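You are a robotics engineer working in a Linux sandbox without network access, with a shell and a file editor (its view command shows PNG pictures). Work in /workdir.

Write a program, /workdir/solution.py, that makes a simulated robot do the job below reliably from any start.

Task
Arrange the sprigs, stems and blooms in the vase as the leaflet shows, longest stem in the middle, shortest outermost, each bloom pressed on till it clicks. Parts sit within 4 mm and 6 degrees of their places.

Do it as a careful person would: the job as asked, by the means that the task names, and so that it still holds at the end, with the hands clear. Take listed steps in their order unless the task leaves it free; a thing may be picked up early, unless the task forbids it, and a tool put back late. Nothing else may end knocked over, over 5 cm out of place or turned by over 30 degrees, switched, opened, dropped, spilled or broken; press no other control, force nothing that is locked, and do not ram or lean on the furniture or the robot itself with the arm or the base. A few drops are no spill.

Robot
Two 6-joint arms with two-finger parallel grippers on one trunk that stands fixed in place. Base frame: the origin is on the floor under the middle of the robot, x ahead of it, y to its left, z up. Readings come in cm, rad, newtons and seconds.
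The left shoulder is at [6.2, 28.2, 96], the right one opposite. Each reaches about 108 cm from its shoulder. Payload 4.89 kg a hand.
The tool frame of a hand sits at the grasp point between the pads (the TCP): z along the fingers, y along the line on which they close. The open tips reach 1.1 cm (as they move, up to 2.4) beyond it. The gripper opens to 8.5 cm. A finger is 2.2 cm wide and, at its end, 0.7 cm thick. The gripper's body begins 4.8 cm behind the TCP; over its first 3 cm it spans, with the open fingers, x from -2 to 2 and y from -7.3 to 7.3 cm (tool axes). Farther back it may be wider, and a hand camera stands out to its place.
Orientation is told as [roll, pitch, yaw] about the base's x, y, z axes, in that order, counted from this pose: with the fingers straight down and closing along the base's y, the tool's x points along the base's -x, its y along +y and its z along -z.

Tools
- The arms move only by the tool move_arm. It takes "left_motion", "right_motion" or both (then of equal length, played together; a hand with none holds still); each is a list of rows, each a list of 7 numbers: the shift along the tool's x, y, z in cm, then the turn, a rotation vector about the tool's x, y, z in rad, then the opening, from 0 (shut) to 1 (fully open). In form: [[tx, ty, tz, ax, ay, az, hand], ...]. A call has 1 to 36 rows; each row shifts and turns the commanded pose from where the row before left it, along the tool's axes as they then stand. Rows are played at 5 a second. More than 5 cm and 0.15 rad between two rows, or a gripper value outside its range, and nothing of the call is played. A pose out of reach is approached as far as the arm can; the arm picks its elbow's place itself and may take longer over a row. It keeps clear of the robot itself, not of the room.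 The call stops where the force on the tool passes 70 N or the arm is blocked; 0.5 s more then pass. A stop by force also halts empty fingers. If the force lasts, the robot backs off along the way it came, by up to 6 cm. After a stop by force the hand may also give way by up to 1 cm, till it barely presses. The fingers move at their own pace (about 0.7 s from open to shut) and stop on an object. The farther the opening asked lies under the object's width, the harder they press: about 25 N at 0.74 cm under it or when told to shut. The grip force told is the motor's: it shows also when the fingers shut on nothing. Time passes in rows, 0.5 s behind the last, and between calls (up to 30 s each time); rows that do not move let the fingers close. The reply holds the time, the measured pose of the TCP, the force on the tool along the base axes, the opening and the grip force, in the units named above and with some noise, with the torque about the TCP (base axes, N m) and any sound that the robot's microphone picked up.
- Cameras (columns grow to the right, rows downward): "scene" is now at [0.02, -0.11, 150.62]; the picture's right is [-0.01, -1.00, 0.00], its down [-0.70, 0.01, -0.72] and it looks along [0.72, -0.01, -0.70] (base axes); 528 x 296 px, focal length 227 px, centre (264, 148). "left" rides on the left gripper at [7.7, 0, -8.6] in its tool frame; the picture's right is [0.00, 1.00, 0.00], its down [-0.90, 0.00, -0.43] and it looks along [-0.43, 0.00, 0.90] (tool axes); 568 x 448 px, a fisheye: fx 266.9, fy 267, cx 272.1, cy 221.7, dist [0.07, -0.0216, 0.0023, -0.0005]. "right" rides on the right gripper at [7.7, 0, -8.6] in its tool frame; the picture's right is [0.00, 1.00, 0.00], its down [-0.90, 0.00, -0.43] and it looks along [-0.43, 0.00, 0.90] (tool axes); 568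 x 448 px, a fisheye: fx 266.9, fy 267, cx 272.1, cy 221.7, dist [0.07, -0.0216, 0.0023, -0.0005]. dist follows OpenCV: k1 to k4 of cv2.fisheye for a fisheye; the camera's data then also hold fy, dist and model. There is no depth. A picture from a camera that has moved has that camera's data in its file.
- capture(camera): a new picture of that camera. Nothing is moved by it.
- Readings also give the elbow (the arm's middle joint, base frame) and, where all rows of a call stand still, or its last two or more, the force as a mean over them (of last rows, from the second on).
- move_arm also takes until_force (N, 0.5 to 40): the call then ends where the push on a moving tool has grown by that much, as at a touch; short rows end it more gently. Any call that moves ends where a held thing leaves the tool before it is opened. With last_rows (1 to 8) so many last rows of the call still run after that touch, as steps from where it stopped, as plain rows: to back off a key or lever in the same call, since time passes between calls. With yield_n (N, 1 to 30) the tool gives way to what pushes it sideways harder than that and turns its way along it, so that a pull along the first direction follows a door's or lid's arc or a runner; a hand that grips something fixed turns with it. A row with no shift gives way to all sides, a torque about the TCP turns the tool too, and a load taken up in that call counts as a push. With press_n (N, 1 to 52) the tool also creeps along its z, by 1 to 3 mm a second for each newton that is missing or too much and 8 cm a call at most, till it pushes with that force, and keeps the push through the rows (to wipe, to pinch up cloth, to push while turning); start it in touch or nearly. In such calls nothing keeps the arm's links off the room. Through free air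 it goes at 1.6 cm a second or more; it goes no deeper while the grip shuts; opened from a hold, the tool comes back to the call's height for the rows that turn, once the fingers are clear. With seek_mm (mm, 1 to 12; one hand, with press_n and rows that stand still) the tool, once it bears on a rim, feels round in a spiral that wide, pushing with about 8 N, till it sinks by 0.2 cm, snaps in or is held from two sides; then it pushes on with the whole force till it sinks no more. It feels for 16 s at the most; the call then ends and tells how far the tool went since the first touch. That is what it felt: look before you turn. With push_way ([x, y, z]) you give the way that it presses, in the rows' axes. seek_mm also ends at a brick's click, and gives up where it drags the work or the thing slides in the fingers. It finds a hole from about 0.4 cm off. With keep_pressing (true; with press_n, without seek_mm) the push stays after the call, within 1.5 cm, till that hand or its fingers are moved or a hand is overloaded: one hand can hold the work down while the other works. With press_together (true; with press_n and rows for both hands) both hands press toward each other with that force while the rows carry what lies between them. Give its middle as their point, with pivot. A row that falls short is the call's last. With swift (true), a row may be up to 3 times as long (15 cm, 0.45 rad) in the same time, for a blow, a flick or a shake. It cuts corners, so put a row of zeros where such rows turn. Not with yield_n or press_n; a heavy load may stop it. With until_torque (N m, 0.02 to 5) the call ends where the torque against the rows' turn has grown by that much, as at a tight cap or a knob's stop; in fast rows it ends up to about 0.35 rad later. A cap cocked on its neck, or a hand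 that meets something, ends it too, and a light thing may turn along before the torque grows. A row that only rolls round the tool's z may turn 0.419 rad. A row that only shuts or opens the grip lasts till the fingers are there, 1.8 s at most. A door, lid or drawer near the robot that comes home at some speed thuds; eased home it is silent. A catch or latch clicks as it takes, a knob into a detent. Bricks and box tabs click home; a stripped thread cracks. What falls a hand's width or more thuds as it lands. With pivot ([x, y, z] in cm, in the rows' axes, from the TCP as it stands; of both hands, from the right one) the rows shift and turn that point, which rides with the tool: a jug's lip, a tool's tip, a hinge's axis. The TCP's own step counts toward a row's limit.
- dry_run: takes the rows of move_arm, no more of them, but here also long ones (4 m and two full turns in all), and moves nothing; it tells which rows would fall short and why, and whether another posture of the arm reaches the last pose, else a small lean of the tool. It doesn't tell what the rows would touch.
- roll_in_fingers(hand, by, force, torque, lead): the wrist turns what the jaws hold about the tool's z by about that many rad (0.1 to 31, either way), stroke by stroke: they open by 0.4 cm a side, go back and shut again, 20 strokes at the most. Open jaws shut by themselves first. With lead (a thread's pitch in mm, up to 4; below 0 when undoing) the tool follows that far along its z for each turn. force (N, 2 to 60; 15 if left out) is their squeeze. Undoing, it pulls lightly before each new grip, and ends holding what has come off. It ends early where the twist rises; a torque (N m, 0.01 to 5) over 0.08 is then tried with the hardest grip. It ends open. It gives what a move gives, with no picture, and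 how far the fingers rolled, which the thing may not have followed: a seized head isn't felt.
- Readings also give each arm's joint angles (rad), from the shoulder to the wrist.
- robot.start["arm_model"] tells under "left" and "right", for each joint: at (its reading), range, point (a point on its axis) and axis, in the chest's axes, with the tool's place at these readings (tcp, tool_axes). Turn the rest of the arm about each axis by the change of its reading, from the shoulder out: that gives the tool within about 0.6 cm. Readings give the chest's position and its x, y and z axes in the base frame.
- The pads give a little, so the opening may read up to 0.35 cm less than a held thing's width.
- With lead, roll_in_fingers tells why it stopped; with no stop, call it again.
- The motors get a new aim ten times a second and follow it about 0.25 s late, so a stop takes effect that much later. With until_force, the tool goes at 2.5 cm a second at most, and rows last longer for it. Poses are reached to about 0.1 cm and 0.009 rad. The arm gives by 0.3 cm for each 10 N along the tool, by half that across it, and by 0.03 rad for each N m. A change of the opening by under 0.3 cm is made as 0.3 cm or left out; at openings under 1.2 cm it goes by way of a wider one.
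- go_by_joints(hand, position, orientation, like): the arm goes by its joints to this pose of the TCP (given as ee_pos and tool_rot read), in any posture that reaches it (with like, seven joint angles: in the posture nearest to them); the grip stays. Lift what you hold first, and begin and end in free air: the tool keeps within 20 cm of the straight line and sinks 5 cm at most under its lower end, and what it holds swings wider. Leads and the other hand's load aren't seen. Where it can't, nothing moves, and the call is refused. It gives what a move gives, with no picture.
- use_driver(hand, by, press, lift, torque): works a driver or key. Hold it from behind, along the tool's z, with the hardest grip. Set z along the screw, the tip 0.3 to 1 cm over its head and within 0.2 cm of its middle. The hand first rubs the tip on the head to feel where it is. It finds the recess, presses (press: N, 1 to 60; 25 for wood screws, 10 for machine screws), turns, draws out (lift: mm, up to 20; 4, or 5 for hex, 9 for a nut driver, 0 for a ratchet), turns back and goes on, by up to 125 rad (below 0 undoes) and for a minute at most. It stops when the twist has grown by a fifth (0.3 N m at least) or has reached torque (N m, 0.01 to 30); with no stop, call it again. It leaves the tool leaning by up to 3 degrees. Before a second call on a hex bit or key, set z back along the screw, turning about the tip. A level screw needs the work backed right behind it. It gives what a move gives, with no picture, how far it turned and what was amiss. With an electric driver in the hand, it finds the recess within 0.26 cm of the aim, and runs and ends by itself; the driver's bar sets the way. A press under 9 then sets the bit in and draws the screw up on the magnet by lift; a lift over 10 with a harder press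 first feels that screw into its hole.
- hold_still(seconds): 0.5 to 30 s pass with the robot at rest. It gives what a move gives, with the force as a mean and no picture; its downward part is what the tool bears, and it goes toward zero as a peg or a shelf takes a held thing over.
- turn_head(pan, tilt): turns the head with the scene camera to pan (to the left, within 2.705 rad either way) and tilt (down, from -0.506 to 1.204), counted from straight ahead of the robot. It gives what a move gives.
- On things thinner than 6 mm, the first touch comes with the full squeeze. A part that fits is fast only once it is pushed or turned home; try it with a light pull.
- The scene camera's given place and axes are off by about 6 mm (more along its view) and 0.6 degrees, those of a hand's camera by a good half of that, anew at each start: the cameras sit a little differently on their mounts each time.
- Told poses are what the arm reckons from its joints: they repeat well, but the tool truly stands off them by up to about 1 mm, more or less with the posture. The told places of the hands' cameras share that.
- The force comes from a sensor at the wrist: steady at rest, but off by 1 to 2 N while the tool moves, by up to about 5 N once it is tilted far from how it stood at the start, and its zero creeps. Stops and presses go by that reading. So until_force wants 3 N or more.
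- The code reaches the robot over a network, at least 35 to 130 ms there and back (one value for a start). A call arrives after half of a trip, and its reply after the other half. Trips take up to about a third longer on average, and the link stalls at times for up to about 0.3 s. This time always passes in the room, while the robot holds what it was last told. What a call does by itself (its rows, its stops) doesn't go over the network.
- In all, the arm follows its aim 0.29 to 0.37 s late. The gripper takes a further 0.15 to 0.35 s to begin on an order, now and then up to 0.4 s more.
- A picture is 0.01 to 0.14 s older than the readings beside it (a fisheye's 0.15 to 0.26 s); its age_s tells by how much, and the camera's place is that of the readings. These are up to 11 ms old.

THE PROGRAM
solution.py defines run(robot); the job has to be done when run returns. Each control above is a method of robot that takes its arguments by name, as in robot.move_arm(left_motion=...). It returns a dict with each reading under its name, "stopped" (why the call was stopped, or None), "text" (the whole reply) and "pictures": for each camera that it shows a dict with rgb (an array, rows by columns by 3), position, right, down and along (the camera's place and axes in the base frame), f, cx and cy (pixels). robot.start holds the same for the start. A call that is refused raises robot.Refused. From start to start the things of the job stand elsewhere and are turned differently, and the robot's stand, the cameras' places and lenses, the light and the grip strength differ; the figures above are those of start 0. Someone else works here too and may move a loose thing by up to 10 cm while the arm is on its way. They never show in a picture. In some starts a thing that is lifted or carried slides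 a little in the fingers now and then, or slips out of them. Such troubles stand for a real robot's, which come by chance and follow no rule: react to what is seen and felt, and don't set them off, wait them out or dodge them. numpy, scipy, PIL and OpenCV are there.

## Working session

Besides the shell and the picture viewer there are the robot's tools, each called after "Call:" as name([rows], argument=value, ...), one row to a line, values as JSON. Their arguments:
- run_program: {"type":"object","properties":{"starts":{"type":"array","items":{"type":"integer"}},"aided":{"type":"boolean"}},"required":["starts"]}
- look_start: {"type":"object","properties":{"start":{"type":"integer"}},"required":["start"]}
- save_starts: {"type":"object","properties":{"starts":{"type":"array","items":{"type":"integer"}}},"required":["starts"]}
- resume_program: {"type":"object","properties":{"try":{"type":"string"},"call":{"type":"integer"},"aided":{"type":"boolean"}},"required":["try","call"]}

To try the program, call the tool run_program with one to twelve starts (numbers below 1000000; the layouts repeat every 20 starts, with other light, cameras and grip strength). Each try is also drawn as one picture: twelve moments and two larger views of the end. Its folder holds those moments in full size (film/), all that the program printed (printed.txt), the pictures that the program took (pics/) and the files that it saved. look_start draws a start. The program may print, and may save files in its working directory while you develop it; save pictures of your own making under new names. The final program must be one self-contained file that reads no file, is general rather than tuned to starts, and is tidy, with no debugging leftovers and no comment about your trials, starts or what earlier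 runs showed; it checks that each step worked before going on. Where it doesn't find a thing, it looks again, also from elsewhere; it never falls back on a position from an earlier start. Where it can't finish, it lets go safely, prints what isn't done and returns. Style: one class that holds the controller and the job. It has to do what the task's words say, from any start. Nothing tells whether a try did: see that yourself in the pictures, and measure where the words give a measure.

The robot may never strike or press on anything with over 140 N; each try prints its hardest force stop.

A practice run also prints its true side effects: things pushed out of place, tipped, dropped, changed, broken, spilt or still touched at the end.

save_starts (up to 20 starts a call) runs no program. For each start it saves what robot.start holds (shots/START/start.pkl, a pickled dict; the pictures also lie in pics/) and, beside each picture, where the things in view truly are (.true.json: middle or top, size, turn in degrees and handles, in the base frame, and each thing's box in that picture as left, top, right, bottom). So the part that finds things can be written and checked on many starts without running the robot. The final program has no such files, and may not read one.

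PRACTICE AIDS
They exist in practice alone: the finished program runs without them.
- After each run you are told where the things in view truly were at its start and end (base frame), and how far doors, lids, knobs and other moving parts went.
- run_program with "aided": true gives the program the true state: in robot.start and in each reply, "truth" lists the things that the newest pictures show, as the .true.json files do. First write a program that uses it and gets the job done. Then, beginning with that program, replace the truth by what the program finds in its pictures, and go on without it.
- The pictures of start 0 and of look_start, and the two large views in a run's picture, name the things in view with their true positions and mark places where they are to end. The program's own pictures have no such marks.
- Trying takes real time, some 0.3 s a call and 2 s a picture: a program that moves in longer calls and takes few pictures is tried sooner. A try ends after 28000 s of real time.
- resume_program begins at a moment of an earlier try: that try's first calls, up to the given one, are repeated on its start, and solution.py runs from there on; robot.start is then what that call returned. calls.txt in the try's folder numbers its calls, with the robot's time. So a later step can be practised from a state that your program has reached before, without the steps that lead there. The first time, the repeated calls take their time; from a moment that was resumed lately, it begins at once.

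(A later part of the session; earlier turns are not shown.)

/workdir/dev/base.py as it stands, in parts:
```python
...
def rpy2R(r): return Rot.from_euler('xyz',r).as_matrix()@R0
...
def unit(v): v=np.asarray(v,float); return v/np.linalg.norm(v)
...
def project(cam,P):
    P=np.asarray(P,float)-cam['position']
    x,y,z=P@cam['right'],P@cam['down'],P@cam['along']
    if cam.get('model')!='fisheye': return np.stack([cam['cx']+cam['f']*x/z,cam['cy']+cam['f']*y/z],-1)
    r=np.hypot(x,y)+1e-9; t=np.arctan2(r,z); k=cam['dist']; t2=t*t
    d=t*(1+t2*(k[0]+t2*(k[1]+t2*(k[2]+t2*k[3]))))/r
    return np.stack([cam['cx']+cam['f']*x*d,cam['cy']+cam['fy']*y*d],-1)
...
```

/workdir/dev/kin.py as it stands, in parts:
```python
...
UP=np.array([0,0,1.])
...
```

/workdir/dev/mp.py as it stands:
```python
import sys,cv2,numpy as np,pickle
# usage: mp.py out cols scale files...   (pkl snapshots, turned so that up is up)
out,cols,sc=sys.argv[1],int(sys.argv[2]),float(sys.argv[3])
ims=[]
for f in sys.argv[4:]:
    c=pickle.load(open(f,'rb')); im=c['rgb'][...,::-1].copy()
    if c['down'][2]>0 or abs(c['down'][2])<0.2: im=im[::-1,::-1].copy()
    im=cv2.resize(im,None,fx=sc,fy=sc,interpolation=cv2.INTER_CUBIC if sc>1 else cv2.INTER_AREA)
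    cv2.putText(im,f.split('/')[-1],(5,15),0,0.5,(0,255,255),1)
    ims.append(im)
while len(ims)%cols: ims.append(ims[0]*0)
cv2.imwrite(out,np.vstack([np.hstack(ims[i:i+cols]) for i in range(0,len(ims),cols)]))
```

Call:
run_program(starts=[12,6,0], aided=true)

```text
start 12: the program ran to its end; ended at 31 s after 24 calls; force stops 0; side effects: sl sprig1 is still touched; picture: runs/005_start12/film.png
truly, at the start (base frame, cm): blue and white vase middle [77.3, 4.3, 77.2], turned -108.0 degrees; short flower stem middle [82.3, 34.5, 76.4], turned -95.0 degrees; medium flower stem middle [83.6, 47.9, 76.4], turned -95.0 degrees; long flower stem middle [82.8, 38.9, 76.4], turned -95.0 degrees; medium flower stem middle [81.9, 30.0, 76.4], turned -95.0 degrees; short flower stem middle [83.2, 43.4, 76.4], turned -95.0 degrees; leaf sprig middle [92.3, -0.2, 75.2], turned -21.0 degrees; leaf sprig middle [85.1, -23.6, 80.4], turned -155.0 degrees; leaf sprig middle [85.5, -31.4, 80.3], turned -130.0 degrees; pink bloom middle [77.0, -27.5, 76.8], turned -180.0 degrees; yellow bloom middle [66.8, -11.9, 76.8], turned -164.0 degrees; orange bloom middle [77.0, -19.5, 76.8], turned -180.0 degrees; purple bloom middle [73.5, -34.2, 76.8], turned -176.0 degrees; red bloom middle [64.2, -22.9, 75.5], turned 12.0 degrees; bloom board middle [77.5, -23.5, 75.5], turned -90.0 degrees; stem board middle [82.8, 38.9, 75.2], turned -95.0 degrees
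truly, at the end (base frame, cm): blue and white vase middle [77.3, 4.3, 77.2], turned -108.0 degrees; medium flower stem middle [81.9, 30.0, 76.4], turned -95.0 degrees; leaf sprig middle [92.3, -0.2, 75.2], turned -21.0 degrees; leaf sprig middle [62.9, -4.8, 98.4], turned 120.0 degrees; leaf sprig middle [85.8, -30.1, 80.3], turned -127.0 degrees; pink bloom middle [77.0, -26.7, 76.8], turned -178.0 degrees; yellow bloom middle [66.4, -11.5, 76.8], turned -162.0 degrees; orange bloom middle [76.8, -18.8, 76.8], turned -178.0 degrees; purple bloom middle [73.8, -33.5, 76.8], turned -175.0 degrees; red bloom middle [64.2, -22.9, 75.5], turned 12.0 degrees; bloom board middle [77.4, -22.7, 75.5], turned -88.0 degrees
jgo left [ 50  30 105] n 2 err [-0.03 -0.02  0.02] [0. 0. 0.] F [0.4, -0.4, -0.4] gap 8.5 t 1.3 stop None
jgo right [ 85.1 -23.6  93. ] n 7 err [-0.08  0.02 -0.04] [-0.002  0.     0.   ] F [0.0, -0.8, 0.1] gap 4.72 t 3.6 stop None
go right [ 85.1 -23.6  87. ] err [0.06 0.03 0.02] [0. 0. 0.] F [0.0, -0.7, -0.1] gap 4.25 0.2 t 5.3 stop None
go right [ 85.16 -23.57  87.02] err [ 0.   -0.04  0.  ] [-0.009 -0.002 -0.   ] F [0.7, -1.8, 0.2] gap 2.15 36.9 t 7.4 stop None
go right [ 85.16 -23.61  87.02] err [ 0.   -0.01  0.01] [0.009 0.    0.   ] F [0.3, -0.2, -0.4] gap 4.21 0.0 t 9.4 stop None
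go right [ 85.1 -23.6  85.5] err [-0.03  0.    0.01] [ 0.    -0.002  0.   ] F [-0.1, 0.0, 0.5] gap 4.21 0.1 t 10.3 stop None
go right [ 85.07 -23.6   85.51] err [ 0.04 -0.02 -0.05] [-0.005  0.004  0.   ] F [0.0, -1.9, 0.1] gap 3.28 36.6 t 12.4 stop None
go right [ 85.11 -23.62  85.46] err [-0.01  0.04  0.  ] [ 0.01  -0.002 -0.   ] F [0.2, -0.3, 0.2] gap 4.21 0.0 t 14.2 stop None
go right [ 85.1 -23.6  84. ] err [-0.01  0.    0.02] [-0.006  0.001  0.   ] F [0.1, 0.1, 0.3] gap 4.21 0.1 t 15.1 stop None
go right [ 85.09 -23.6   84.02] err [0.   0.02 0.01] [ 0.002  0.    -0.   ] F [0.2, 1.3, 0.7] gap 3.28 36.4 t 17.0 stop None
go right [ 85.1 -23.6  95. ] err [ 0.02 -0.04  0.02] [-0.006  0.001  0.   ] F [0.1, -0.1, -0.7] gap 3.24 36.6 t 18.4 stop None
jgo left [ 55.91   1.09 104.01] n 10 err [-0.03  0.03  0.06] [-0.002  0.003  0.002] F [-1.0, 2.2, 2.1] gap 8.5 t 21.3 stop None
jgo right [ 62  -5 102] n 7 err [ 0.01  0.07 -0.01] [-0.005 -0.001 -0.001] F [0.2, -0.4, 0.2] gap 3.24 t 23.8 stop None
jgo right [ 62  -5 102] n 6 err [ 0.02 -0.04  0.04] [0.002 0.004 0.002] F [0.3, -0.2, -0.4] gap 3.24 t 26.4 stop None
jgo right [ 62  -5 102] n 6 err [ 0.01 -0.06 -0.08] [0.004 0.001 0.001] F [0.2, -0.4, 0.1] gap 3.24 t 28.8 stop None
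jgo right [ 62  -5 102] n 6 err [0.   0.12 0.02] [-0.002 -0.003  0.002] F [0.4, -0.1, 0.0] gap 3.24 t 31.2 stop None
real 72.08665299415588

start 6: the program ran to its end; ended at 24 s after 17 calls; force stops 0; side effects: sl bloom2 is still touched; picture: runs/005_start6/film.png
truly, at the start (base frame, cm): blue and white vase middle [81.2, 3.2, 77.2], turned 9.0 degrees; short flower stem middle [83.4, 33.7, 76.4], turned -81.0 degrees; medium flower stem middle [81.3, 47.1, 76.4], turned -81.0 degrees; long flower stem middle [82.7, 38.2, 76.4], turned -81.0 degrees; medium flower stem middle [84.1, 29.3, 76.4], turned -81.0 degrees; short flower stem middle [82.0, 42.6, 76.4], turned -81.0 degrees; leaf sprig middle [85.8, -11.9, 75.8], turned -25.0 degrees; leaf sprig middle [85.1, -23.6, 80.4], turned -155.0 degrees; leaf sprig middle [85.5, -31.4, 80.3], turned -130.0 degrees; pink bloom middle [77.0, -27.5, 76.8], turned 180.0 degrees; yellow bloom middle [69.8, -19.6, 76.8], turned -1.0 degrees; orange bloom middle [77.0, -19.5, 76.8], turned 180.0 degrees; purple bloom middle [67.8, -36.9, 75.9], turned -19.0 degrees; red bloom middle [77.8, -11.0, 75.9], turned -120.0 degrees; bloom board middle [77.5, -23.5, 75.5], turned -90.0 degrees
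truly, at the end (base frame, cm): blue and white vase middle [81.2, 3.2, 77.2], turned 9.0 degrees; medium flower stem middle [84.1, 29.3, 76.4], turned -81.0 degrees; leaf sprig middle [85.8, -11.9, 75.8], turned -25.0 degrees; leaf sprig middle [85.1, -23.6, 80.4], turned -155.0 degrees; leaf sprig middle [85.5, -31.4, 80.3], turned -130.0 degrees; pink bloom middle [77.0, -27.5, 76.8], turned 180.0 degrees; yellow bloom middle [69.8, -19.6, 76.8], turned -1.0 degrees; orange bloom middle [62.0, -5.0, 100.3], turned 0.0 degrees; purple bloom middle [67.8, -36.9, 75.9], turned -19.0 degrees; red bloom middle [77.8, -11.0, 75.9], turned -120.0 degrees; bloom board middle [77.5, -23.5, 75.5], turned -90.0 degrees
jgo left [ 50  30 105] n 3 err [ 0.    0.01 -0.02] [ 0.    -0.002  0.   ] F [-0.7, -0.4, 0.3] gap 8.53 t 1.6 stop None
jgo right [ 77.  -19.5  88. ] n 11 err [-0.03 -0.03  0.01] [-0.002 -0.002 -0.002] F [0.2, 0.0, 0.5] gap 6.84 t 4.8 stop None
go right [ 77.  -19.5  78.5] err [-0.03  0.02 -0.04] [ 0.001 -0.    -0.002] F [0.5, 0.2, 0.1] gap 6.8 0.1 t 6.4 stop None
go right [ 76.97 -19.48  78.46] err [0.   0.01 0.03] [0. 0. 0.] F [0.4, 0.3, 0.6] gap 4.82 17.0 t 8.7 stop None
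go right [ 77.  -19.5  92. ] err [-0.02  0.03  0.02] [0. 0. 0.] F [-0.3, -0.1, -0.2] gap 4.82 16.6 t 10.4 stop None
jgo left [ 55.91   1.09 107.01] n 10 err [-0.01  0.01  0.05] [ 0.001 -0.     0.   ] F [-1.1, 3.1, 1.2] gap 8.53 t 13.4 stop None
jgo right [ 62  -5 102] n 6 err [-0.06 -0.07  0.02] [0.002 0.005 0.007] F [0.2, -0.1, -0.2] gap 4.82 t 15.9 stop None
jgo right [ 62  -5 102] n 6 err [ 0.01 -0.01  0.  ] [-0.003 -0.003 -0.002] F [-0.1, -0.1, -0.7] gap 4.82 t 18.6 stop None
jgo right [ 62  -5 102] n 6 err [ 0.   -0.01  0.02] [-0.    -0.003 -0.001] F [0.2, -0.1, -0.5] gap 4.82 t 21.1 stop None
jgo right [ 62  -5 102] n 6 err [0.02 0.01 0.04] [0.002 0.002 0.002] F [0.2, 0.0, -0.2] gap 4.82 t 23.6 stop None
real 54.80547118186951

start 0: the program ran to its end; ended at 44 s after 27 calls; force stops 0; side effects: sl stem0 is still touched; picture: runs/005_start0/film.png
truly, at the start (base frame, cm): blue and white vase middle [69.3, 3.6, 77.2], turned -105.0 degrees; short flower stem middle [83.2, 29.0, 76.4], turned -97.0 degrees; medium flower stem middle [84.8, 42.4, 76.4], turned -97.0 degrees; long flower stem middle [83.7, 33.5, 76.4], turned -97.0 degrees; medium flower stem middle [82.7, 24.5, 76.4], turned -97.0 degrees; short flower stem middle [84.3, 37.9, 76.4], turned -97.0 degrees; leaf sprig middle [89.3, -11.7, 75.2], turned 142.0 degrees; leaf sprig middle [80.1, -18.2, 75.6], turned -145.0 degrees; leaf sprig middle [85.5, -31.4, 80.3], turned -130.0 degrees; pink bloom middle [77.8, -30.8, 76.8], turned 124.0 degrees; yellow bloom middle [65.7, -13.7, 75.9], turned -6.0 degrees; orange bloom middle [72.0, -9.0, 76.6], turned 27.0 degrees; purple bloom middle [70.0, -31.5, 76.8], turned -180.0 degrees; red bloom middle [68.7,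 -22.6, 76.8], turned 4.0 degrees; stem board middle [83.7, 33.5, 75.2], turned -97.0 degrees; bloom board middle [77.5, -23.5, 75.5], turned -90.0 degrees
truly, at the end (base frame, cm): blue and white vase middle [69.3, 3.6, 77.2], turned -105.0 degrees; short flower stem middle [62.6, -5.6, 97.2], turned -137.0 degrees; medium flower stem middle [82.7, 24.5, 76.4], turned -97.0 degrees; leaf sprig middle [89.3, -11.7, 75.2], turned 142.0 degrees; leaf sprig middle [80.1, -18.2, 75.6], turned -145.0 degrees; leaf sprig middle [85.5, -31.4, 80.3], turned -130.0 degrees; pink bloom middle [77.8, -30.8, 76.8], turned 124.0 degrees; yellow bloom middle [65.7, -13.7, 75.9], turned -6.0 degrees; orange bloom middle [72.0, -9.0, 76.6], turned 27.0 degrees; purple bloom middle [70.0, -31.5, 76.8], turned -180.0 degrees; red bloom middle [68.7, -22.6, 76.8], turned 4.0 degrees; bloom board middle [77.5, -23.5, 75.5], turned -90.0 degrees
.03  0.01] [0. 0. 0.] F [-0.4, -0.3, -0.3] gap 0.52 22.1 t 8.4 stop None
jgo left [ 62.   4. 100.] n 11 err [ 0.01  0.03 -0.08] [-0.001 -0.     0.002] F [-1.1, -0.3, 0.1] gap 0.52 t 11.7 stop None
jgo right [ 54.05  -8.94 108.49] n 8 err [-0.02 -0.03 -0.04] [-0.001 -0.001  0.002] F [-0.5, -2.0, -0.5] gap 8.52 t 14.5 stop None
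jgo right [ 58.89  -7.82 112.55] n 5 err [-0.01 -0.03  0.03] [-0.002  0.001  0.   ] F [-0.5, -0.5, -0.5] gap 8.52 t 16.7 stop None
jgo right [ 62.    -5.74 108.63] n 18 err [ 0.1   0.   -0.04] [ 0.005 -0.002 -0.001] F [-0.9, -0.9, 0.1] gap 3.44 t 21.3 stop None
go right [ 62.    -2.24 102.57] err [-0.1  -0.02  0.01] [-0.004 -0.002 -0.001] F [-0.4, -0.8, 0.4] gap 3.44 0.0 t 22.6 stop None
time: 22.6
left_ee_pos: [62.0, 4.02, 99.91]
left_tool_rot: [0.0, -0.525, -1.569]
left_wrist_force: [-1.5, -0.6, 0.0]
left_moment: [0.11, -0.16, 0.09]
left_finger_gap: 0.52
left_grip_force: 22.6
left_joint angles: [0.213, 0.351, 0.0, 1.649, 2.122, 1.059, -1.323]
left_elbow: [20.08, 38.2, 135.92]
right_ee_pos: [61.9, -2.26, 102.58]
right_tool_rot: [0.002, 0.52, -1.571]
right_wrist_force: [-0.4, -0.8, 0.4]
right_moment: [0.07, -0.07, -0.01]
right_finger_gap: 3.44
right_grip_force: 0.0
right_joint angles: [0.244, 0.344, 0.0, 1.587, 2.068, 1.068, 1.85]
right_elbow: [19.7, -37.9, 136.0]
right joints allow a turn about the tool's z of: [1.222, -4.887]
chest position: [-0.0, 0.0, 96.0]
chest axes: [[1.0, 0.0, 0.0], [0.0, 1.0, 0.0], [0.0, 0.0, 1.0]]
head pan, tilt: [-0.012, 0.77]
go right [ 61.9   -2.26 102.58] err [ 0.02 -0.01  0.01] [0. 0. 0.] F [0.6, -0.6, 0.2] gap 0.56 22.8 t 24.9 stop None
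[-2.4, -0.6, -0.2]
go left [61.99  4.03 99.91] err [0. 0. 0.] [-0.    -0.002  0.001] F [-1.2, -0.8, -0.3] gap 4.28 0.1 t 26.8 stop None
go left [ 62.    7.  105.2] err [-0.03 -0.06  0.04] [0. 0. 0.] F [-1.0, -1.2, -0.4] gap 4.28 0.1 t 28.0 stop None
jgo left [ 50  30 105] n 12 err [0.04 0.06 0.01] [-0.002 -0.003 -0.   ] F [0.0, -0.7, -0.5] gap 4.28 t 31.3 stop None
jgo right [ 62  -5 102] n 14 err [ 0.03  0.02 -0.01] [ 0.003  0.001 -0.004] F [-0.7, -0.7, -0.4] gap 0.56 t 35.0 stop None
jgo left [ 54.51   2.49 104.19] n 10 err [-0.01  0.03 -0.12] [ 0.003  0.005 -0.   ] F [-0.4, -0.2, 1.9] gap 8.52 t 38.0 stop None
jgo right [ 62  -5 102] n 6 err [-0.04 -0.06  0.03] [0.    0.002 0.003] F [-0.7, -1.0, -0.1] gap 0.56 t 40.3 stop None
jgo right [ 62  -5 102] n 12 err [0.03 0.   0.05] [ 0.    -0.002  0.001] F [0.0, 0.2, -1.4] gap 0.56 t 44.0 stop None
real 110.33192539215088
```

```bash
cd /workdir; ls runs; for d in runs/00[567]*; do echo $d; grep -v '^left_\|^right_\|^chest\|^head' $d/printed.txt | cut -c1-190; done
```

```text
002_start1
003_start0
004_start12
005_start0
005_start12
005_start6
runs/005_start0
jgo right [ 55 -30 105] n 2 err [-0.03  0.04  0.04] [0. 0. 0.] F [-0.5, 0.1, 0.3] gap 8.52 t 1.3 stop None
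jgo left [81.21 29.24 84.4 ] n 6 err [-0.01 -0.02 -0.08] [0.    0.001 0.   ] F [-0.7, 0.0, 0.4] gap 2.56 t 3.5 stop None
go left [81.21 29.24 77.9 ] err [ 0.04 -0.    0.09] [0.    0.001 0.   ] F [-0.3, -0.3, 1.0] gap 2.56 0.1 t 4.8 stop None
go left [81.25 29.24 77.99] err [ 0.01  0.01 -0.01] [0. 0. 0.] F [-0.5, -0.3, 0.9] gap 0.52 22.4 t 7.0 stop None
go left [81.21 29.24 91.4 ] err [-0.06 -0.03  0.01] [0. 0. 0.] F [-0.4, -0.3, -0.3] gap 0.52 22.1 t 8.4 stop None
jgo left [ 62.   4. 100.] n 11 err [ 0.01  0.03 -0.08] [-0.001 -0.     0.002] F [-1.1, -0.3, 0.1] gap 0.52 t 11.7 stop None
jgo right [ 54.05  -8.94 108.49] n 8 err [-0.02 -0.03 -0.04] [-0.001 -0.001  0.002] F [-0.5, -2.0, -0.5] gap 8.52 t 14.5 stop None
jgo right [ 58.89  -7.82 112.55] n 5 err [-0.01 -0.03  0.03] [-0.002  0.001  0.   ] F [-0.5, -0.5, -0.5] gap 8.52 t 16.7 stop None
jgo right [ 62.    -5.74 108.63] n 18 err [ 0.1   0.   -0.04] [ 0.005 -0.002 -0.001] F [-0.9, -0.9, 0.1] gap 3.44 t 21.3 stop None
go right [ 62.    -2.24 102.57] err [-0.1  -0.02  0.01] [-0.004 -0.002 -0.001] F [-0.4, -0.8, 0.4] gap 3.44 0.0 t 22.6 stop None
time: 22.6
right joints allow a turn about the tool's z of: [1.222, -4.887]
go right [ 61.9   -2.26 102.58] err [ 0.02 -0.01  0.01] [0. 0. 0.] F [0.6, -0.6, 0.2] gap 0.56 22.8 t 24.9 stop None
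[-2.4, -0.6, -0.2]
go left [61.99  4.03 99.91] err [0. 0. 0.] [-0.    -0.002  0.001] F [-1.2, -0.8, -0.3] gap 4.28 0.1 t 26.8 stop None
go left [ 62.    7.  105.2] err [-0.03 -0.06  0.04] [0. 0. 0.] F [-1.0, -1.2, -0.4] gap 4.28 0.1 t 28.0 stop None
jgo left [ 50  30 105] n 12 err [0.04 0.06 0.01] [-0.002 -0.003 -0.   ] F [0.0, -0.7, -0.5] gap 4.28 t 31.3 stop None
jgo right [ 62  -5 102] n 14 err [ 0.03  0.02 -0.01] [ 0.003  0.001 -0.004] F [-0.7, -0.7, -0.4] gap 0.56 t 35.0 stop None
jgo left [ 54.51   2.49 104.19] n 10 err [-0.01  0.03 -0.12] [ 0.003  0.005 -0.   ] F [-0.4, -0.2, 1.9] gap 8.52 t 38.0 stop None
jgo right [ 62  -5 102] n 6 err [-0.04 -0.06  0.03] [0.    0.002 0.003] F [-0.7, -1.0, -0.1] gap 0.56 t 40.3 stop None
jgo right [ 62  -5 102] n 12 err [0.03 0.   0.05] [ 0.    -0.002  0.001] F [0.0, 0.2, -1.4] gap 0.56 t 44.0 stop None
real 110.33192539215088
runs/005_start12
jgo left [ 50  30 105] n 2 err [-0.03 -0.02  0.02] [0. 0. 0.] F [0.4, -0.4, -0.4] gap 8.5 t 1.3 stop None
jgo right [ 85.1 -23.6  93. ] n 7 err [-0.08  0.02 -0.04] [-0.002  0.     0.   ] F [0.0, -0.8, 0.1] gap 4.72 t 3.6 stop None
go right [ 85.1 -23.6  87. ] err [0.06 0.03 0.02] [0. 0. 0.] F [0.0, -0.7, -0.1] gap 4.25 0.2 t 5.3 stop None
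go right [ 85.16 -23.57  87.02] err [ 0.   -0.04  0.  ] [-0.009 -0.002 -0.   ] F [0.7, -1.8, 0.2] gap 2.15 36.9 t 7.4 stop None
go right [ 85.16 -23.61  87.02] err [ 0.   -0.01  0.01] [0.009 0.    0.   ] F [0.3, -0.2, -0.4] gap 4.21 0.0 t 9.4 stop None
go right [ 85.1 -23.6  85.5] err [-0.03  0.    0.01] [ 0.    -0.002  0.   ] F [-0.1, 0.0, 0.5] gap 4.21 0.1 t 10.3 stop None
go right [ 85.07 -23.6   85.51] err [ 0.04 -0.02 -0.05] [-0.005  0.004  0.   ] F [0.0, -1.9, 0.1] gap 3.28 36.6 t 12.4 stop None
go right [ 85.11 -23.62  85.46] err [-0.01  0.04  0.  ] [ 0.01  -0.002 -0.   ] F [0.2, -0.3, 0.2] gap 4.21 0.0 t 14.2 stop None
go right [ 85.1 -23.6  84. ] err [-0.01  0.    0.02] [-0.006  0.001  0.   ] F [0.1, 0.1, 0.3] gap 4.21 0.1 t 15.1 stop None
go right [ 85.09 -23.6   84.02] err [0.   0.02 0.01] [ 0.002  0.    -0.   ] F [0.2, 1.3, 0.7] gap 3.28 36.4 t 17.0 stop None
go right [ 85.1 -23.6  95. ] err [ 0.02 -0.04  0.02] [-0.006  0.001  0.   ] F [0.1, -0.1, -0.7] gap 3.24 36.6 t 18.4 stop None
jgo left [ 55.91   1.09 104.01] n 10 err [-0.03  0.03  0.06] [-0.002  0.003  0.002] F [-1.0, 2.2, 2.1] gap 8.5 t 21.3 stop None
jgo right [ 62  -5 102] n 7 err [ 0.01  0.07 -0.01] [-0.005 -0.001 -0.001] F [0.2, -0.4, 0.2] gap 3.24 t 23.8 stop None
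jgo right [ 62  -5 102] n 6 err [ 0.02 -0.04  0.04] [0.002 0.004 0.002] F [0.3, -0.2, -0.4] gap 3.24 t 26.4 stop None
jgo right [ 62  -5 102] n 6 err [ 0.01 -0.06 -0.08] [0.004 0.001 0.001] F [0.2, -0.4, 0.1] gap 3.24 t 28.8 stop None
jgo right [ 62  -5 102] n 6 err [0.   0.12 0.02] [-0.002 -0.003  0.002] F [0.4, -0.1, 0.0] gap 3.24 t 31.2 stop None
real 72.08665299415588
runs/005_start6
jgo left [ 50  30 105] n 3 err [ 0.    0.01 -0.02] [ 0.    -0.002  0.   ] F [-0.7, -0.4, 0.3] gap 8.53 t 1.6 stop None
jgo right [ 77.  -19.5  88. ] n 11 err [-0.03 -0.03  0.01] [-0.002 -0.002 -0.002] F [0.2, 0.0, 0.5] gap 6.84 t 4.8 stop None
go right [ 77.  -19.5  78.5] err [-0.03  0.02 -0.04] [ 0.001 -0.    -0.002] F [0.5, 0.2, 0.1] gap 6.8 0.1 t 6.4 stop None
go right [ 76.97 -19.48  78.46] err [0.   0.01 0.03] [0. 0. 0.] F [0.4, 0.3, 0.6] gap 4.82 17.0 t 8.7 stop None
go right [ 77.  -19.5  92. ] err [-0.02  0.03  0.02] [0. 0. 0.] F [-0.3, -0.1, -0.2] gap 4.82 16.6 t 10.4 stop None
jgo left [ 55.91   1.09 107.01] n 10 err [-0.01  0.01  0.05] [ 0.001 -0.     0.   ] F [-1.1, 3.1, 1.2] gap 8.53 t 13.4 stop None
jgo right [ 62  -5 102] n 6 err [-0.06 -0.07  0.02] [0.002 0.005 0.007] F [0.2, -0.1, -0.2] gap 4.82 t 15.9 stop None
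jgo right [ 62  -5 102] n 6 err [ 0.01 -0.01  0.  ] [-0.003 -0.003 -0.002] F [-0.1, -0.1, -0.7] gap 4.82 t 18.6 stop None
jgo right [ 62  -5 102] n 6 err [ 0.   -0.01  0.02] [-0.    -0.003 -0.001] F [0.2, -0.1, -0.5] gap 4.82 t 21.1 stop None
jgo right [ 62  -5 102] n 6 err [0.02 0.01 0.04] [0.002 0.002 0.002] F [0.2, 0.0, -0.2] gap 4.82 t 23.6 stop None
real 54.80547118186951
```

```bash
cd /workdir; python3 dev/mp.py dev/m.png 4 0.85 runs/005_start12/spL?.pkl runs/005_start12/spR.pkl runs/005_start6/blR.pkl runs/005_start6/blL[02].pkl runs/005_start0/{stR0,ho0,stL0,stR}.pkl
```

```text
(no output)
```

View /workdir/dev/m.png

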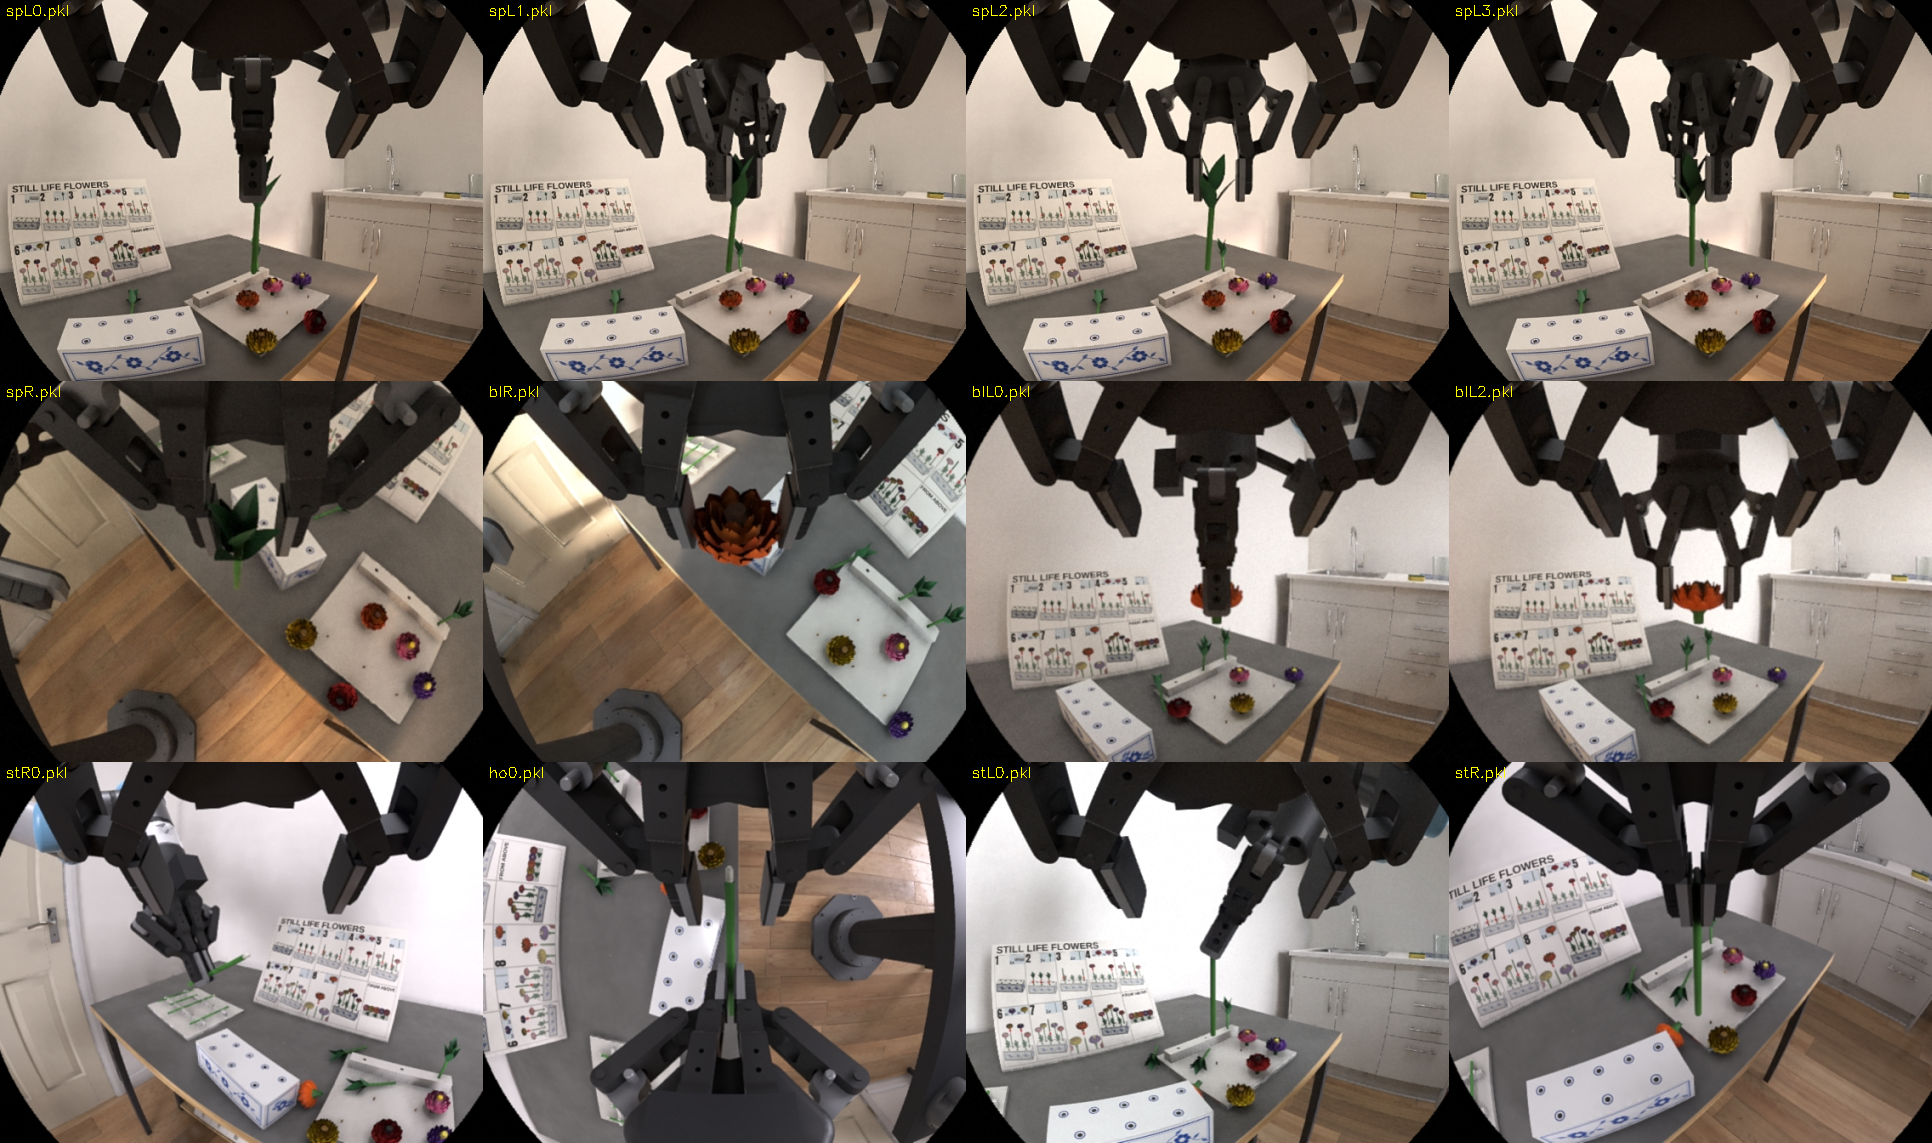

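```bash
cd /workdir; cat > dev/a3.py <<'E'
import sys; sys.path.insert(0,'/workdir/dev')
from kin import *; from base import *
def rect(f,holder,ext=(-12,12,-18,10),S=0.03,plane=None,gain=0.6):
    c=pickle.load(open(f,'rb')); st=c['state']; p=np.array(st[holder+'_ee_pos']); R=rpy2R(st[holder+'_tool_rot'])
    v=R.T@(c['position']-p); 
    e=unit(np.cross([0,0,1],v)) if plane is None else np.array(plane,float)
    U,Z=np.meshgrid(np.arange(ext[0],ext[1],S),np.arange(ext[2],ext[3],S))
    uv=project(c,p+(U[...,None]*e+Z[...,None]*UP)@R.T).astype(np.float32)
    im=cv2.remap(c['rgb'],uv[...,0],uv[...,1],cv2.INTER_CUBIC); im=(255*(im/255.)**gain).astype(np.uint8)
    st_=2 if S>0.02 else 1
    for a in range(ext[0],ext[1],st_):
        x=int((a-ext[0])/S); im[::6,x]=(255,0,0); cv2.putText(im,str(a),(x+2,12),0,0.4,(255,255,0))
    for a in range(ext[2],ext[3],st_):
        y=int((a-ext[2])/S); im[y,::6]=(255,0,0); cv2.putText(im,str(a),(2,y+12),0,0.4,(255,255,0))
    print(f,np.round(v,1),np.round(e,2))
    return im
if __name__=='__main__':
    a=[rect('runs/005_start6/blL0.pkl','right',(-8,12,-16,6),plane=[1,0,0]),rect('runs/005_start6/blL2.pkl','right',(-10,10,-16,6),plane=[0,1,0]),rect('runs/005_start0/stL0.pkl','right',(-8,12,-16,6),plane=[1,0,0])]
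    b=[rect(f'runs/005_start12/spL{k}.pkl','right',(-3,3,-2,10),S=0.018) for k in range(4)]+[rect(f'runs/005_start6/blL{k}.pkl','right',(-3,3,-2,10),S=0.018) for k in (1,2)]
    a=np.hstack(a); b=np.hstack(b); W=min(a.shape[1],b.shape[1])
    cv2.imwrite('dev/m.png',np.vstack([a[:,:W],b[:,:W]])[...,::-1])
E
python3 dev/a3.py
```

```text
runs/005_start6/blL0.pkl [-0.3 20.  -2.7] [1. 0. 0.]
runs/005_start6/blL2.pkl [20.   0.1 -2.8] [0. 1. 0.]
runs/005_start0/stL0.pkl [-0.1 21.9  0.2] [1. 0. 0.]
runs/005_start12/spL0.pkl [ 0.1 20.1  0.1] [-1.    0.01  0.  ]
runs/005_start12/spL1.pkl [14.2 14.2  0.3] [-0.71  0.71  0.  ]
runs/005_start12/spL2.pkl [20.1  0.   0.2] [-0.  1.  0.]
runs/005_start12/spL3.pkl [ 14.1 -14.2   0.2] [ 0.71  0.7  -0.  ]
runs/005_start6/blL1.pkl [14.1 14.2 -2.9] [-0.71  0.7   0.  ]
runs/005_start6/blL2.pkl [20.   0.1 -2.8] [-0.01  1.    0.  ]
```

View /workdir/dev/m.png

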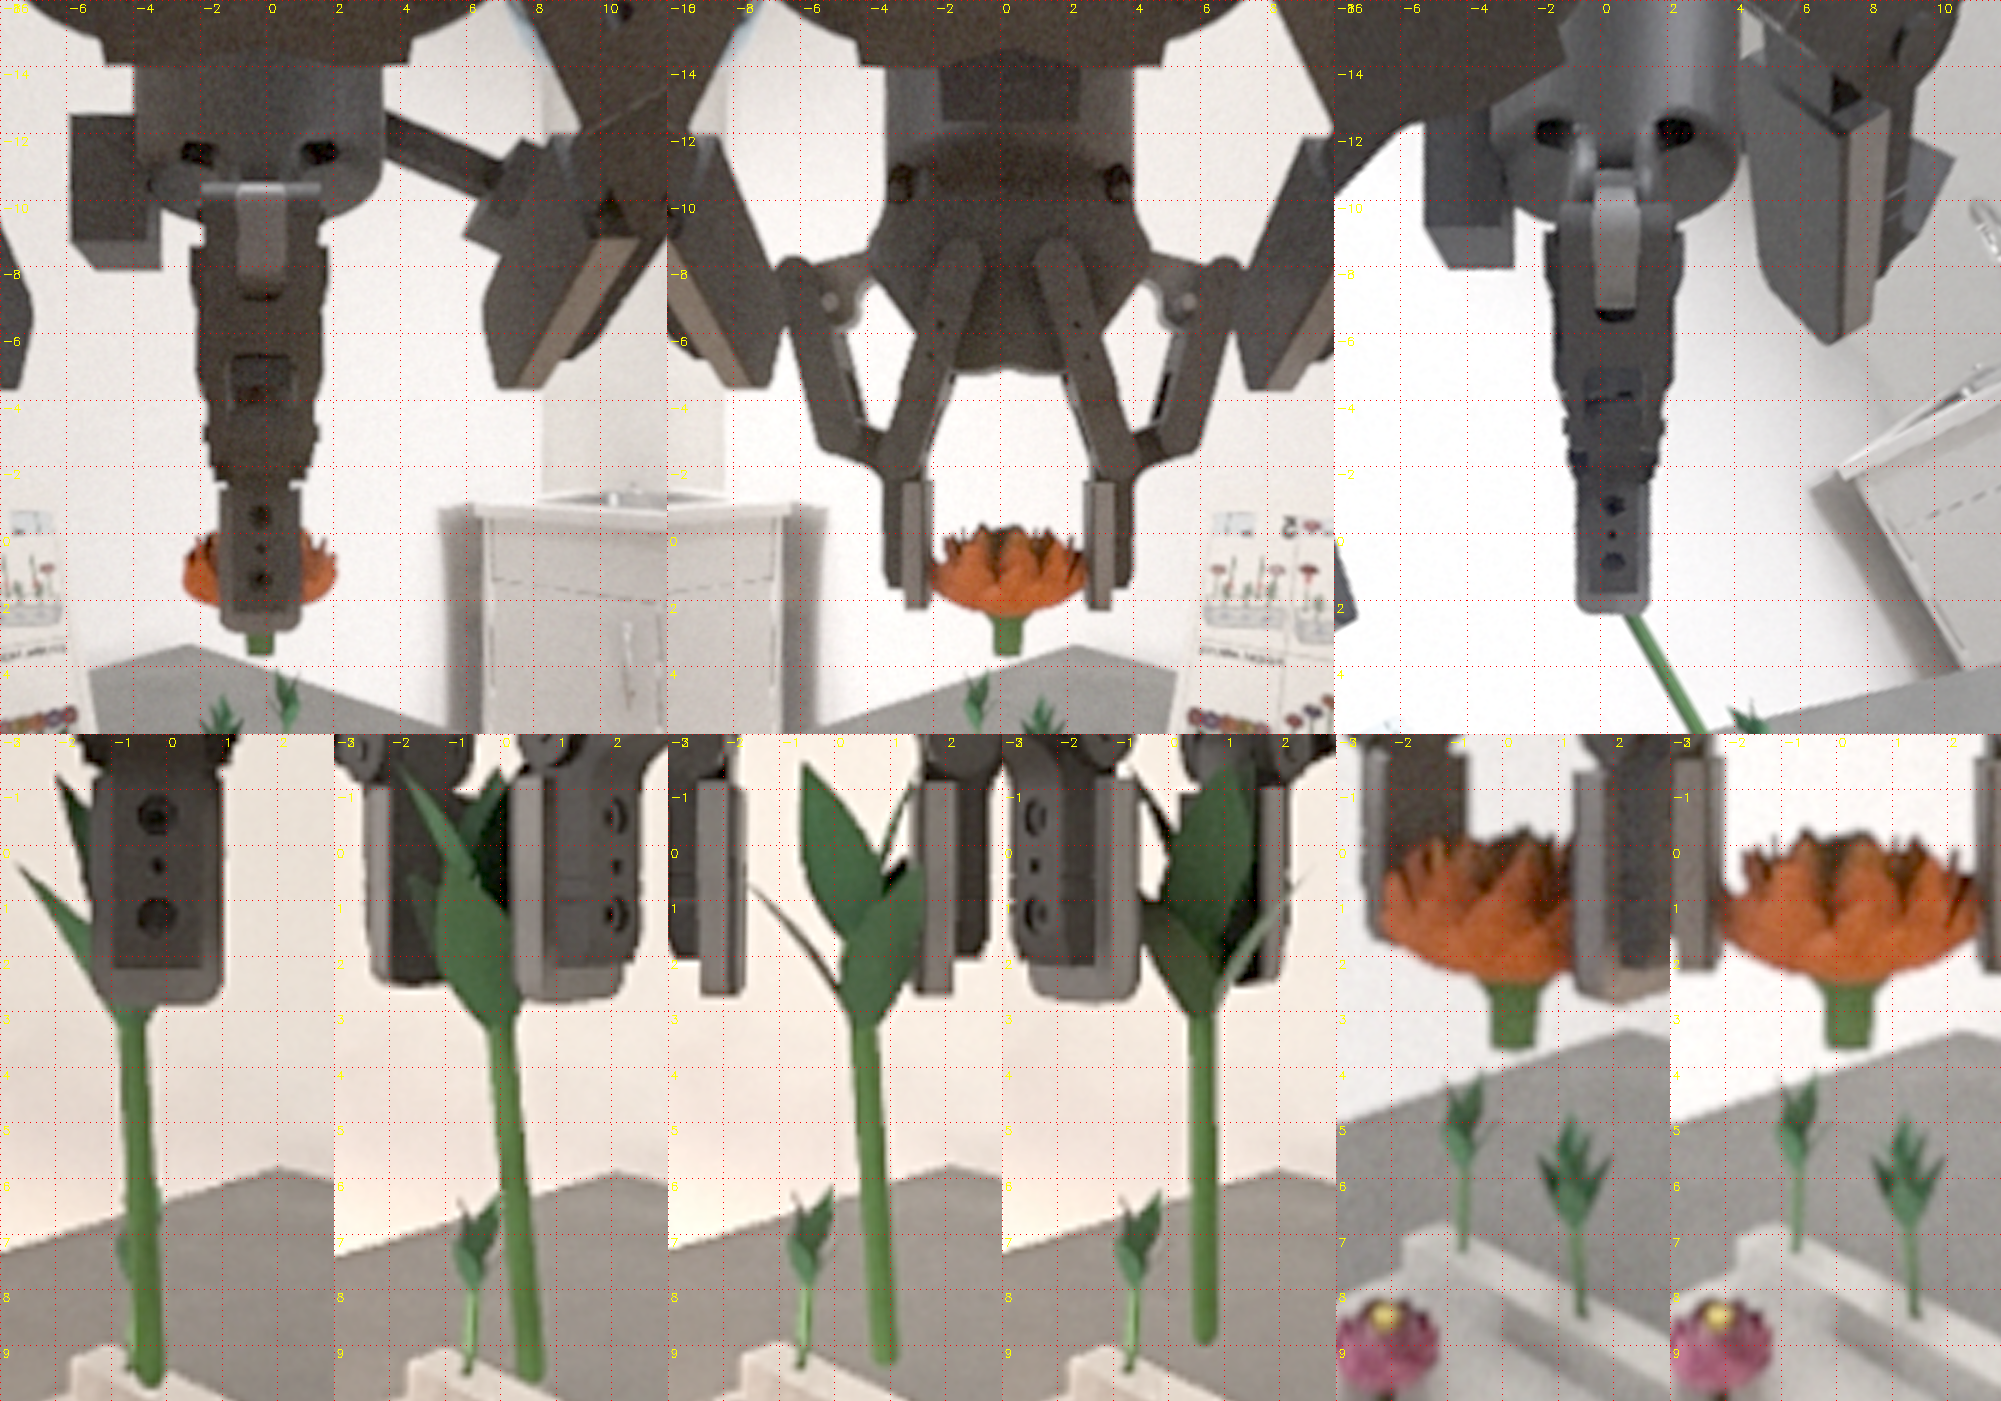

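```bash
cd /workdir; cat > dev/per.py <<'E'
from scipy.optimize import least_squares
from scipy import ndimage
HOLES=np.array([[-8,1.8,0],[-4,1.8,0],[0,1.8,0],[4,1.8,0],[8,1.8,0],[-6,-2.2,0],[0,-2.2,0],[6,-2.2,0.]])
def holes(v): return Rot.from_rotvec([0,0,v[3]]).apply(HOLES)+v[:3]
def corr(c,e):
    A=np.c_[c['right'],c['down'],c['along']]; d=dict(c); d['position']=c['position']+A@e[:3]
    A=A@Rot.from_rotvec(e[3:6]).as_matrix(); d['right'],d['down'],d['along']=A.T; return d
def into(c,p,R):
    d=dict(c); d['position']=R.T@(c['position']-p)
    for k in('right','down','along'): d[k]=R.T@c[k]
    return d
def sample(c,img,P):
    uv=project(c,P).astype(np.float32); return cv2.remap(img,uv[...,0],uv[...,1],cv2.INTER_LINEAR)
def rings(c,v):
    S=0.04; g=np.arange(-22,23)*S; r=np.hypot(*np.meshgrid(g,g))
    T=cv2.GaussianBlur((1-0.8*(r<0.31)-0.6*(abs(r-0.58)<0.07)).astype(np.float32),(0,0),1.5)
    G=np.arange(-62,63)*S; X,Y=np.meshgrid(G,G); out=[]; red=c['rgb'][...,0].astype(np.float32)
    for k,h in enumerate(holes(v)):
        m=cv2.matchTemplate(sample(c,red,h+np.stack([X,Y,0*X],-1)),T,cv2.TM_CCOEFF_NORMED); y,x=np.unravel_index(m.argmax(),m.shape)
        if m.max()<0.8 or min(x,y)==0 or max(x,y)==80: continue
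        dx=0.5*(m[y,x-1]-m[y,x+1])/(m[y,x-1]-2*m[y,x]+m[y,x+1]); dy=0.5*(m[y-1,x]-m[y+1,x])/(m[y-1,x]-2*m[y,x]+m[y+1,x])
        out.append((k,project(c,h+[(x+dx-40)*S,(y+dy-40)*S,0])))
    return out
def calib(cams,v0):
    obs=[rings(c,v0) for c in cams]
    def res(x):
        H=holes(x[:4]); return np.concatenate([(project(corr(c,x[4:]),H[[k for k,_ in o]])-[u for _,u in o]).ravel() for c,o in zip(cams,obs) if o]+[x[4:7]*0.2/0.4,x[7:]*0.2/0.007])
    s=least_squares(res,np.r_[v0,np.zeros(6)]); print('calib',np.round(s.x,3),round(s.fun.std(),3),[len(o) for o in obs])
    return s.x[:4],s.x[4:]
def green(c):
    f=c['rgb'].astype(np.float32); m=f.max(-1); n=(m>60)&(m<245)&(f.min(-1)>0.7*m)
    w=np.median(f[n]/f[n].mean(-1,keepdims=True),axis=0); f=f/w
    return (f[...,1]-0.6*f[...,0]-0.4*f[...,2]).astype(np.float32)
def trace(c,foot,a,span,r=0.25,reach=1.2):
    g=green(c); S=0.04
    e=unit(np.cross(a,foot-c['position']))
    h=np.arange(-1.5,span,S); u=np.arange(-reach-0.6,reach+0.6,S)
    im=sample(c,g,foot+h[:,None,None]*a+u[None,:,None]*e)
    w=int(2*r/S)|1; box=ndimage.uniform_filter1d(im,w,axis=1); resp=box-0.5*(np.roll(box,w,1)+np.roll(box,-w,1))
    rows=np.nonzero(h>0.8)[0][::3]; t=(h[rows]-0.8)/(span-0.8); o=np.arange(15,len(u)-15)
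    idx=np.rint(o[:,None,None]*(1-t)+o[None,:,None]*t).astype(int)
    sc=np.minimum(resp[rows,idx],25).mean(-1); i,j=np.unravel_index(sc.argmax(),sc.shape)
    line=np.polyfit([0.8,span],[u[o[i]],u[o[j]]],1)
    k=np.arange(-14,15)*S
    im=sample(c,g,foot+h[:,None,None]*a+(np.polyval(line,h)[:,None]+k)[...,None]*e)
    pts=[]
    for r0 in range(int(np.searchsorted(h,0.8)),len(h)-8,8):
        p=im[r0:r0+8].mean(0); top=p[11:18].mean(); wl=np.clip((p[:15]-p[:3].mean())/max(top-p[:3].mean(),1e-3),0,1); wr=np.clip((p[14:]-p[-3:].mean())/max(top-p[-3:].mean(),1e-3),0,1)
        if top>10 and abs(wl.sum()+wr.sum()-1-2*r/S)<4: pts.append((h[r0]+3.5*S,(wr.sum()-wl.sum())/2*S))
    pts=np.array(pts); s=least_squares(lambda x:np.polyval(x,pts[:,0])-pts[:,1],[0,0],loss='cauchy',f_scale=0.02); line=line+s.x
    p=im[:,11:18].mean(1); lvl=np.median(p[h>0.8]); i=np.argmax(np.cumsum((p-lvl/2)[::-1])[::-1]); end=h[i]
    P=lambda x: foot+x*a+np.polyval(line,x)*e
    return dict(o=c['position'],line=[unit(P(x)-c['position']) for x in (pts[0,0],pts[-1,0])],end=unit(P(end)-c['position']),sc=sc.max(),n=len(pts),rms=np.std(s.fun))
def fit_rod(cams,foot,a,span,r=0.25):
    for it in range(2):
        T=[trace(c,foot,a,span,r,1.2 if it==0 else 0.5) for c in cams]
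        e1=unit(np.cross(a,[0.3,0.9,0.1])); e2=np.cross(a,e1)
        def res(x):
            f=foot+x[:3]; d=unit(a+x[3]*e1+x[4]*e2); out=[]
            for t in T:
                out+=[(f-t['o'])@unit(np.cross(d,l)) for l in t['line']]
                out.append(0.3*(f-t['o'])@unit(d-(d@t['end'])*t['end']))
            return np.r_[out,x*1e-3]
        s=least_squares(res,np.zeros(5)); foot=foot+s.x[:3]; a=unit(a+s.x[3]*e1+s.x[4]*e2)
    print('rod',np.round(foot,2),np.round(a,3),np.round(s.fun[:-5],3),[(t['n'],round(t['rms'],3)) for t in T])
    return foot,a
def held(c,h,e): return into(corr(c,e),np.array(c['state'][h+'_ee_pos']),rpy2R(c['state'][h+'_tool_rot']))
def swing(a,b):
    v=np.cross(a,b); return Rot.from_rotvec(v/max(np.linalg.norm(v),1e-9)*np.arctan2(np.linalg.norm(v),a@b)).as_matrix()
E
python3 - <<'E'
import sys; sys.path.insert(0,'/workdir/dev')
exec(open('/workdir/dev/base.py').read()+open('/workdir/dev/kin.py').read()+open('/workdir/dev/per.py').read())
L=lambda f:pickle.load(open('/workdir/runs/'+f+'.pkl','rb'))
a=np.array([-.5,0,-.866]); 
fit_rod([held(L('005_start0/'+f),'right',np.zeros(6)) for f in ('stL0','stL1')],np.array([0,0,1.2])-9.3*a,a,6.5)
fit_rod([held(L('005_start0/'+f),'right',np.zeros(6)) for f in ('stL0','stL1','stR')],np.array([0,0,1.2])-9.3*a,a,6.5)
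e=np.array([0.165,0.039,-0.381,-0.006,-0.001,0])
fit_rod([held(L(f'005_start12/spL{k}'),'right',e) for k in range(4)],np.array([0.3,0.5,9.5]),np.array([0,0,-1.]),5.8)
for f in ['005_start12/spR','005_start6/blR','005_start0/stR','005_start0/stR0','005_start0/stR1','005_start0/ho0']:
    c=L(f); print(np.round(c['R'].T@(c['position']-c['tcp']),3))
E
```

```text
rod [ 4.97 -0.34  9.4 ] [-0.501 -0.011 -0.866] [ 0.007 -0.001  0.05   0.007 -0.001 -0.05 ] [(17, np.float64(0.004)), (17, np.float64(0.013))]
rod [ 4.86 -0.13  9.26] [-0.495 -0.007 -0.869] [ 0.027 -0.011  0.078  0.214  0.237  0.003 -0.201 -0.241 -0.114] [(17, np.float64(0.004)), (17, np.float64(0.013)), (17, np.float64(0.009))]
rod [0.15 1.06 9.18] [ 0.05  -0.072 -0.996] [ 0.049  0.011 -0.015 -0.036  0.008  0.005  0.002 -0.02   0.015  0.036
  0.023 -0.005] [(14, np.float64(0.017)), (15, np.float64(0.011)), (15, np.float64(0.004)), (15, np.float64(0.005))]
[ 7.882  0.019 -8.497]
[ 7.612e+00 -6.000e-03 -8.595e+00]
[ 7.665 -0.021 -8.577]
[ 7.668 -0.073 -8.594]
[ 7.694 -0.061 -8.608]
[ 7.642  0.027 -8.657]
```

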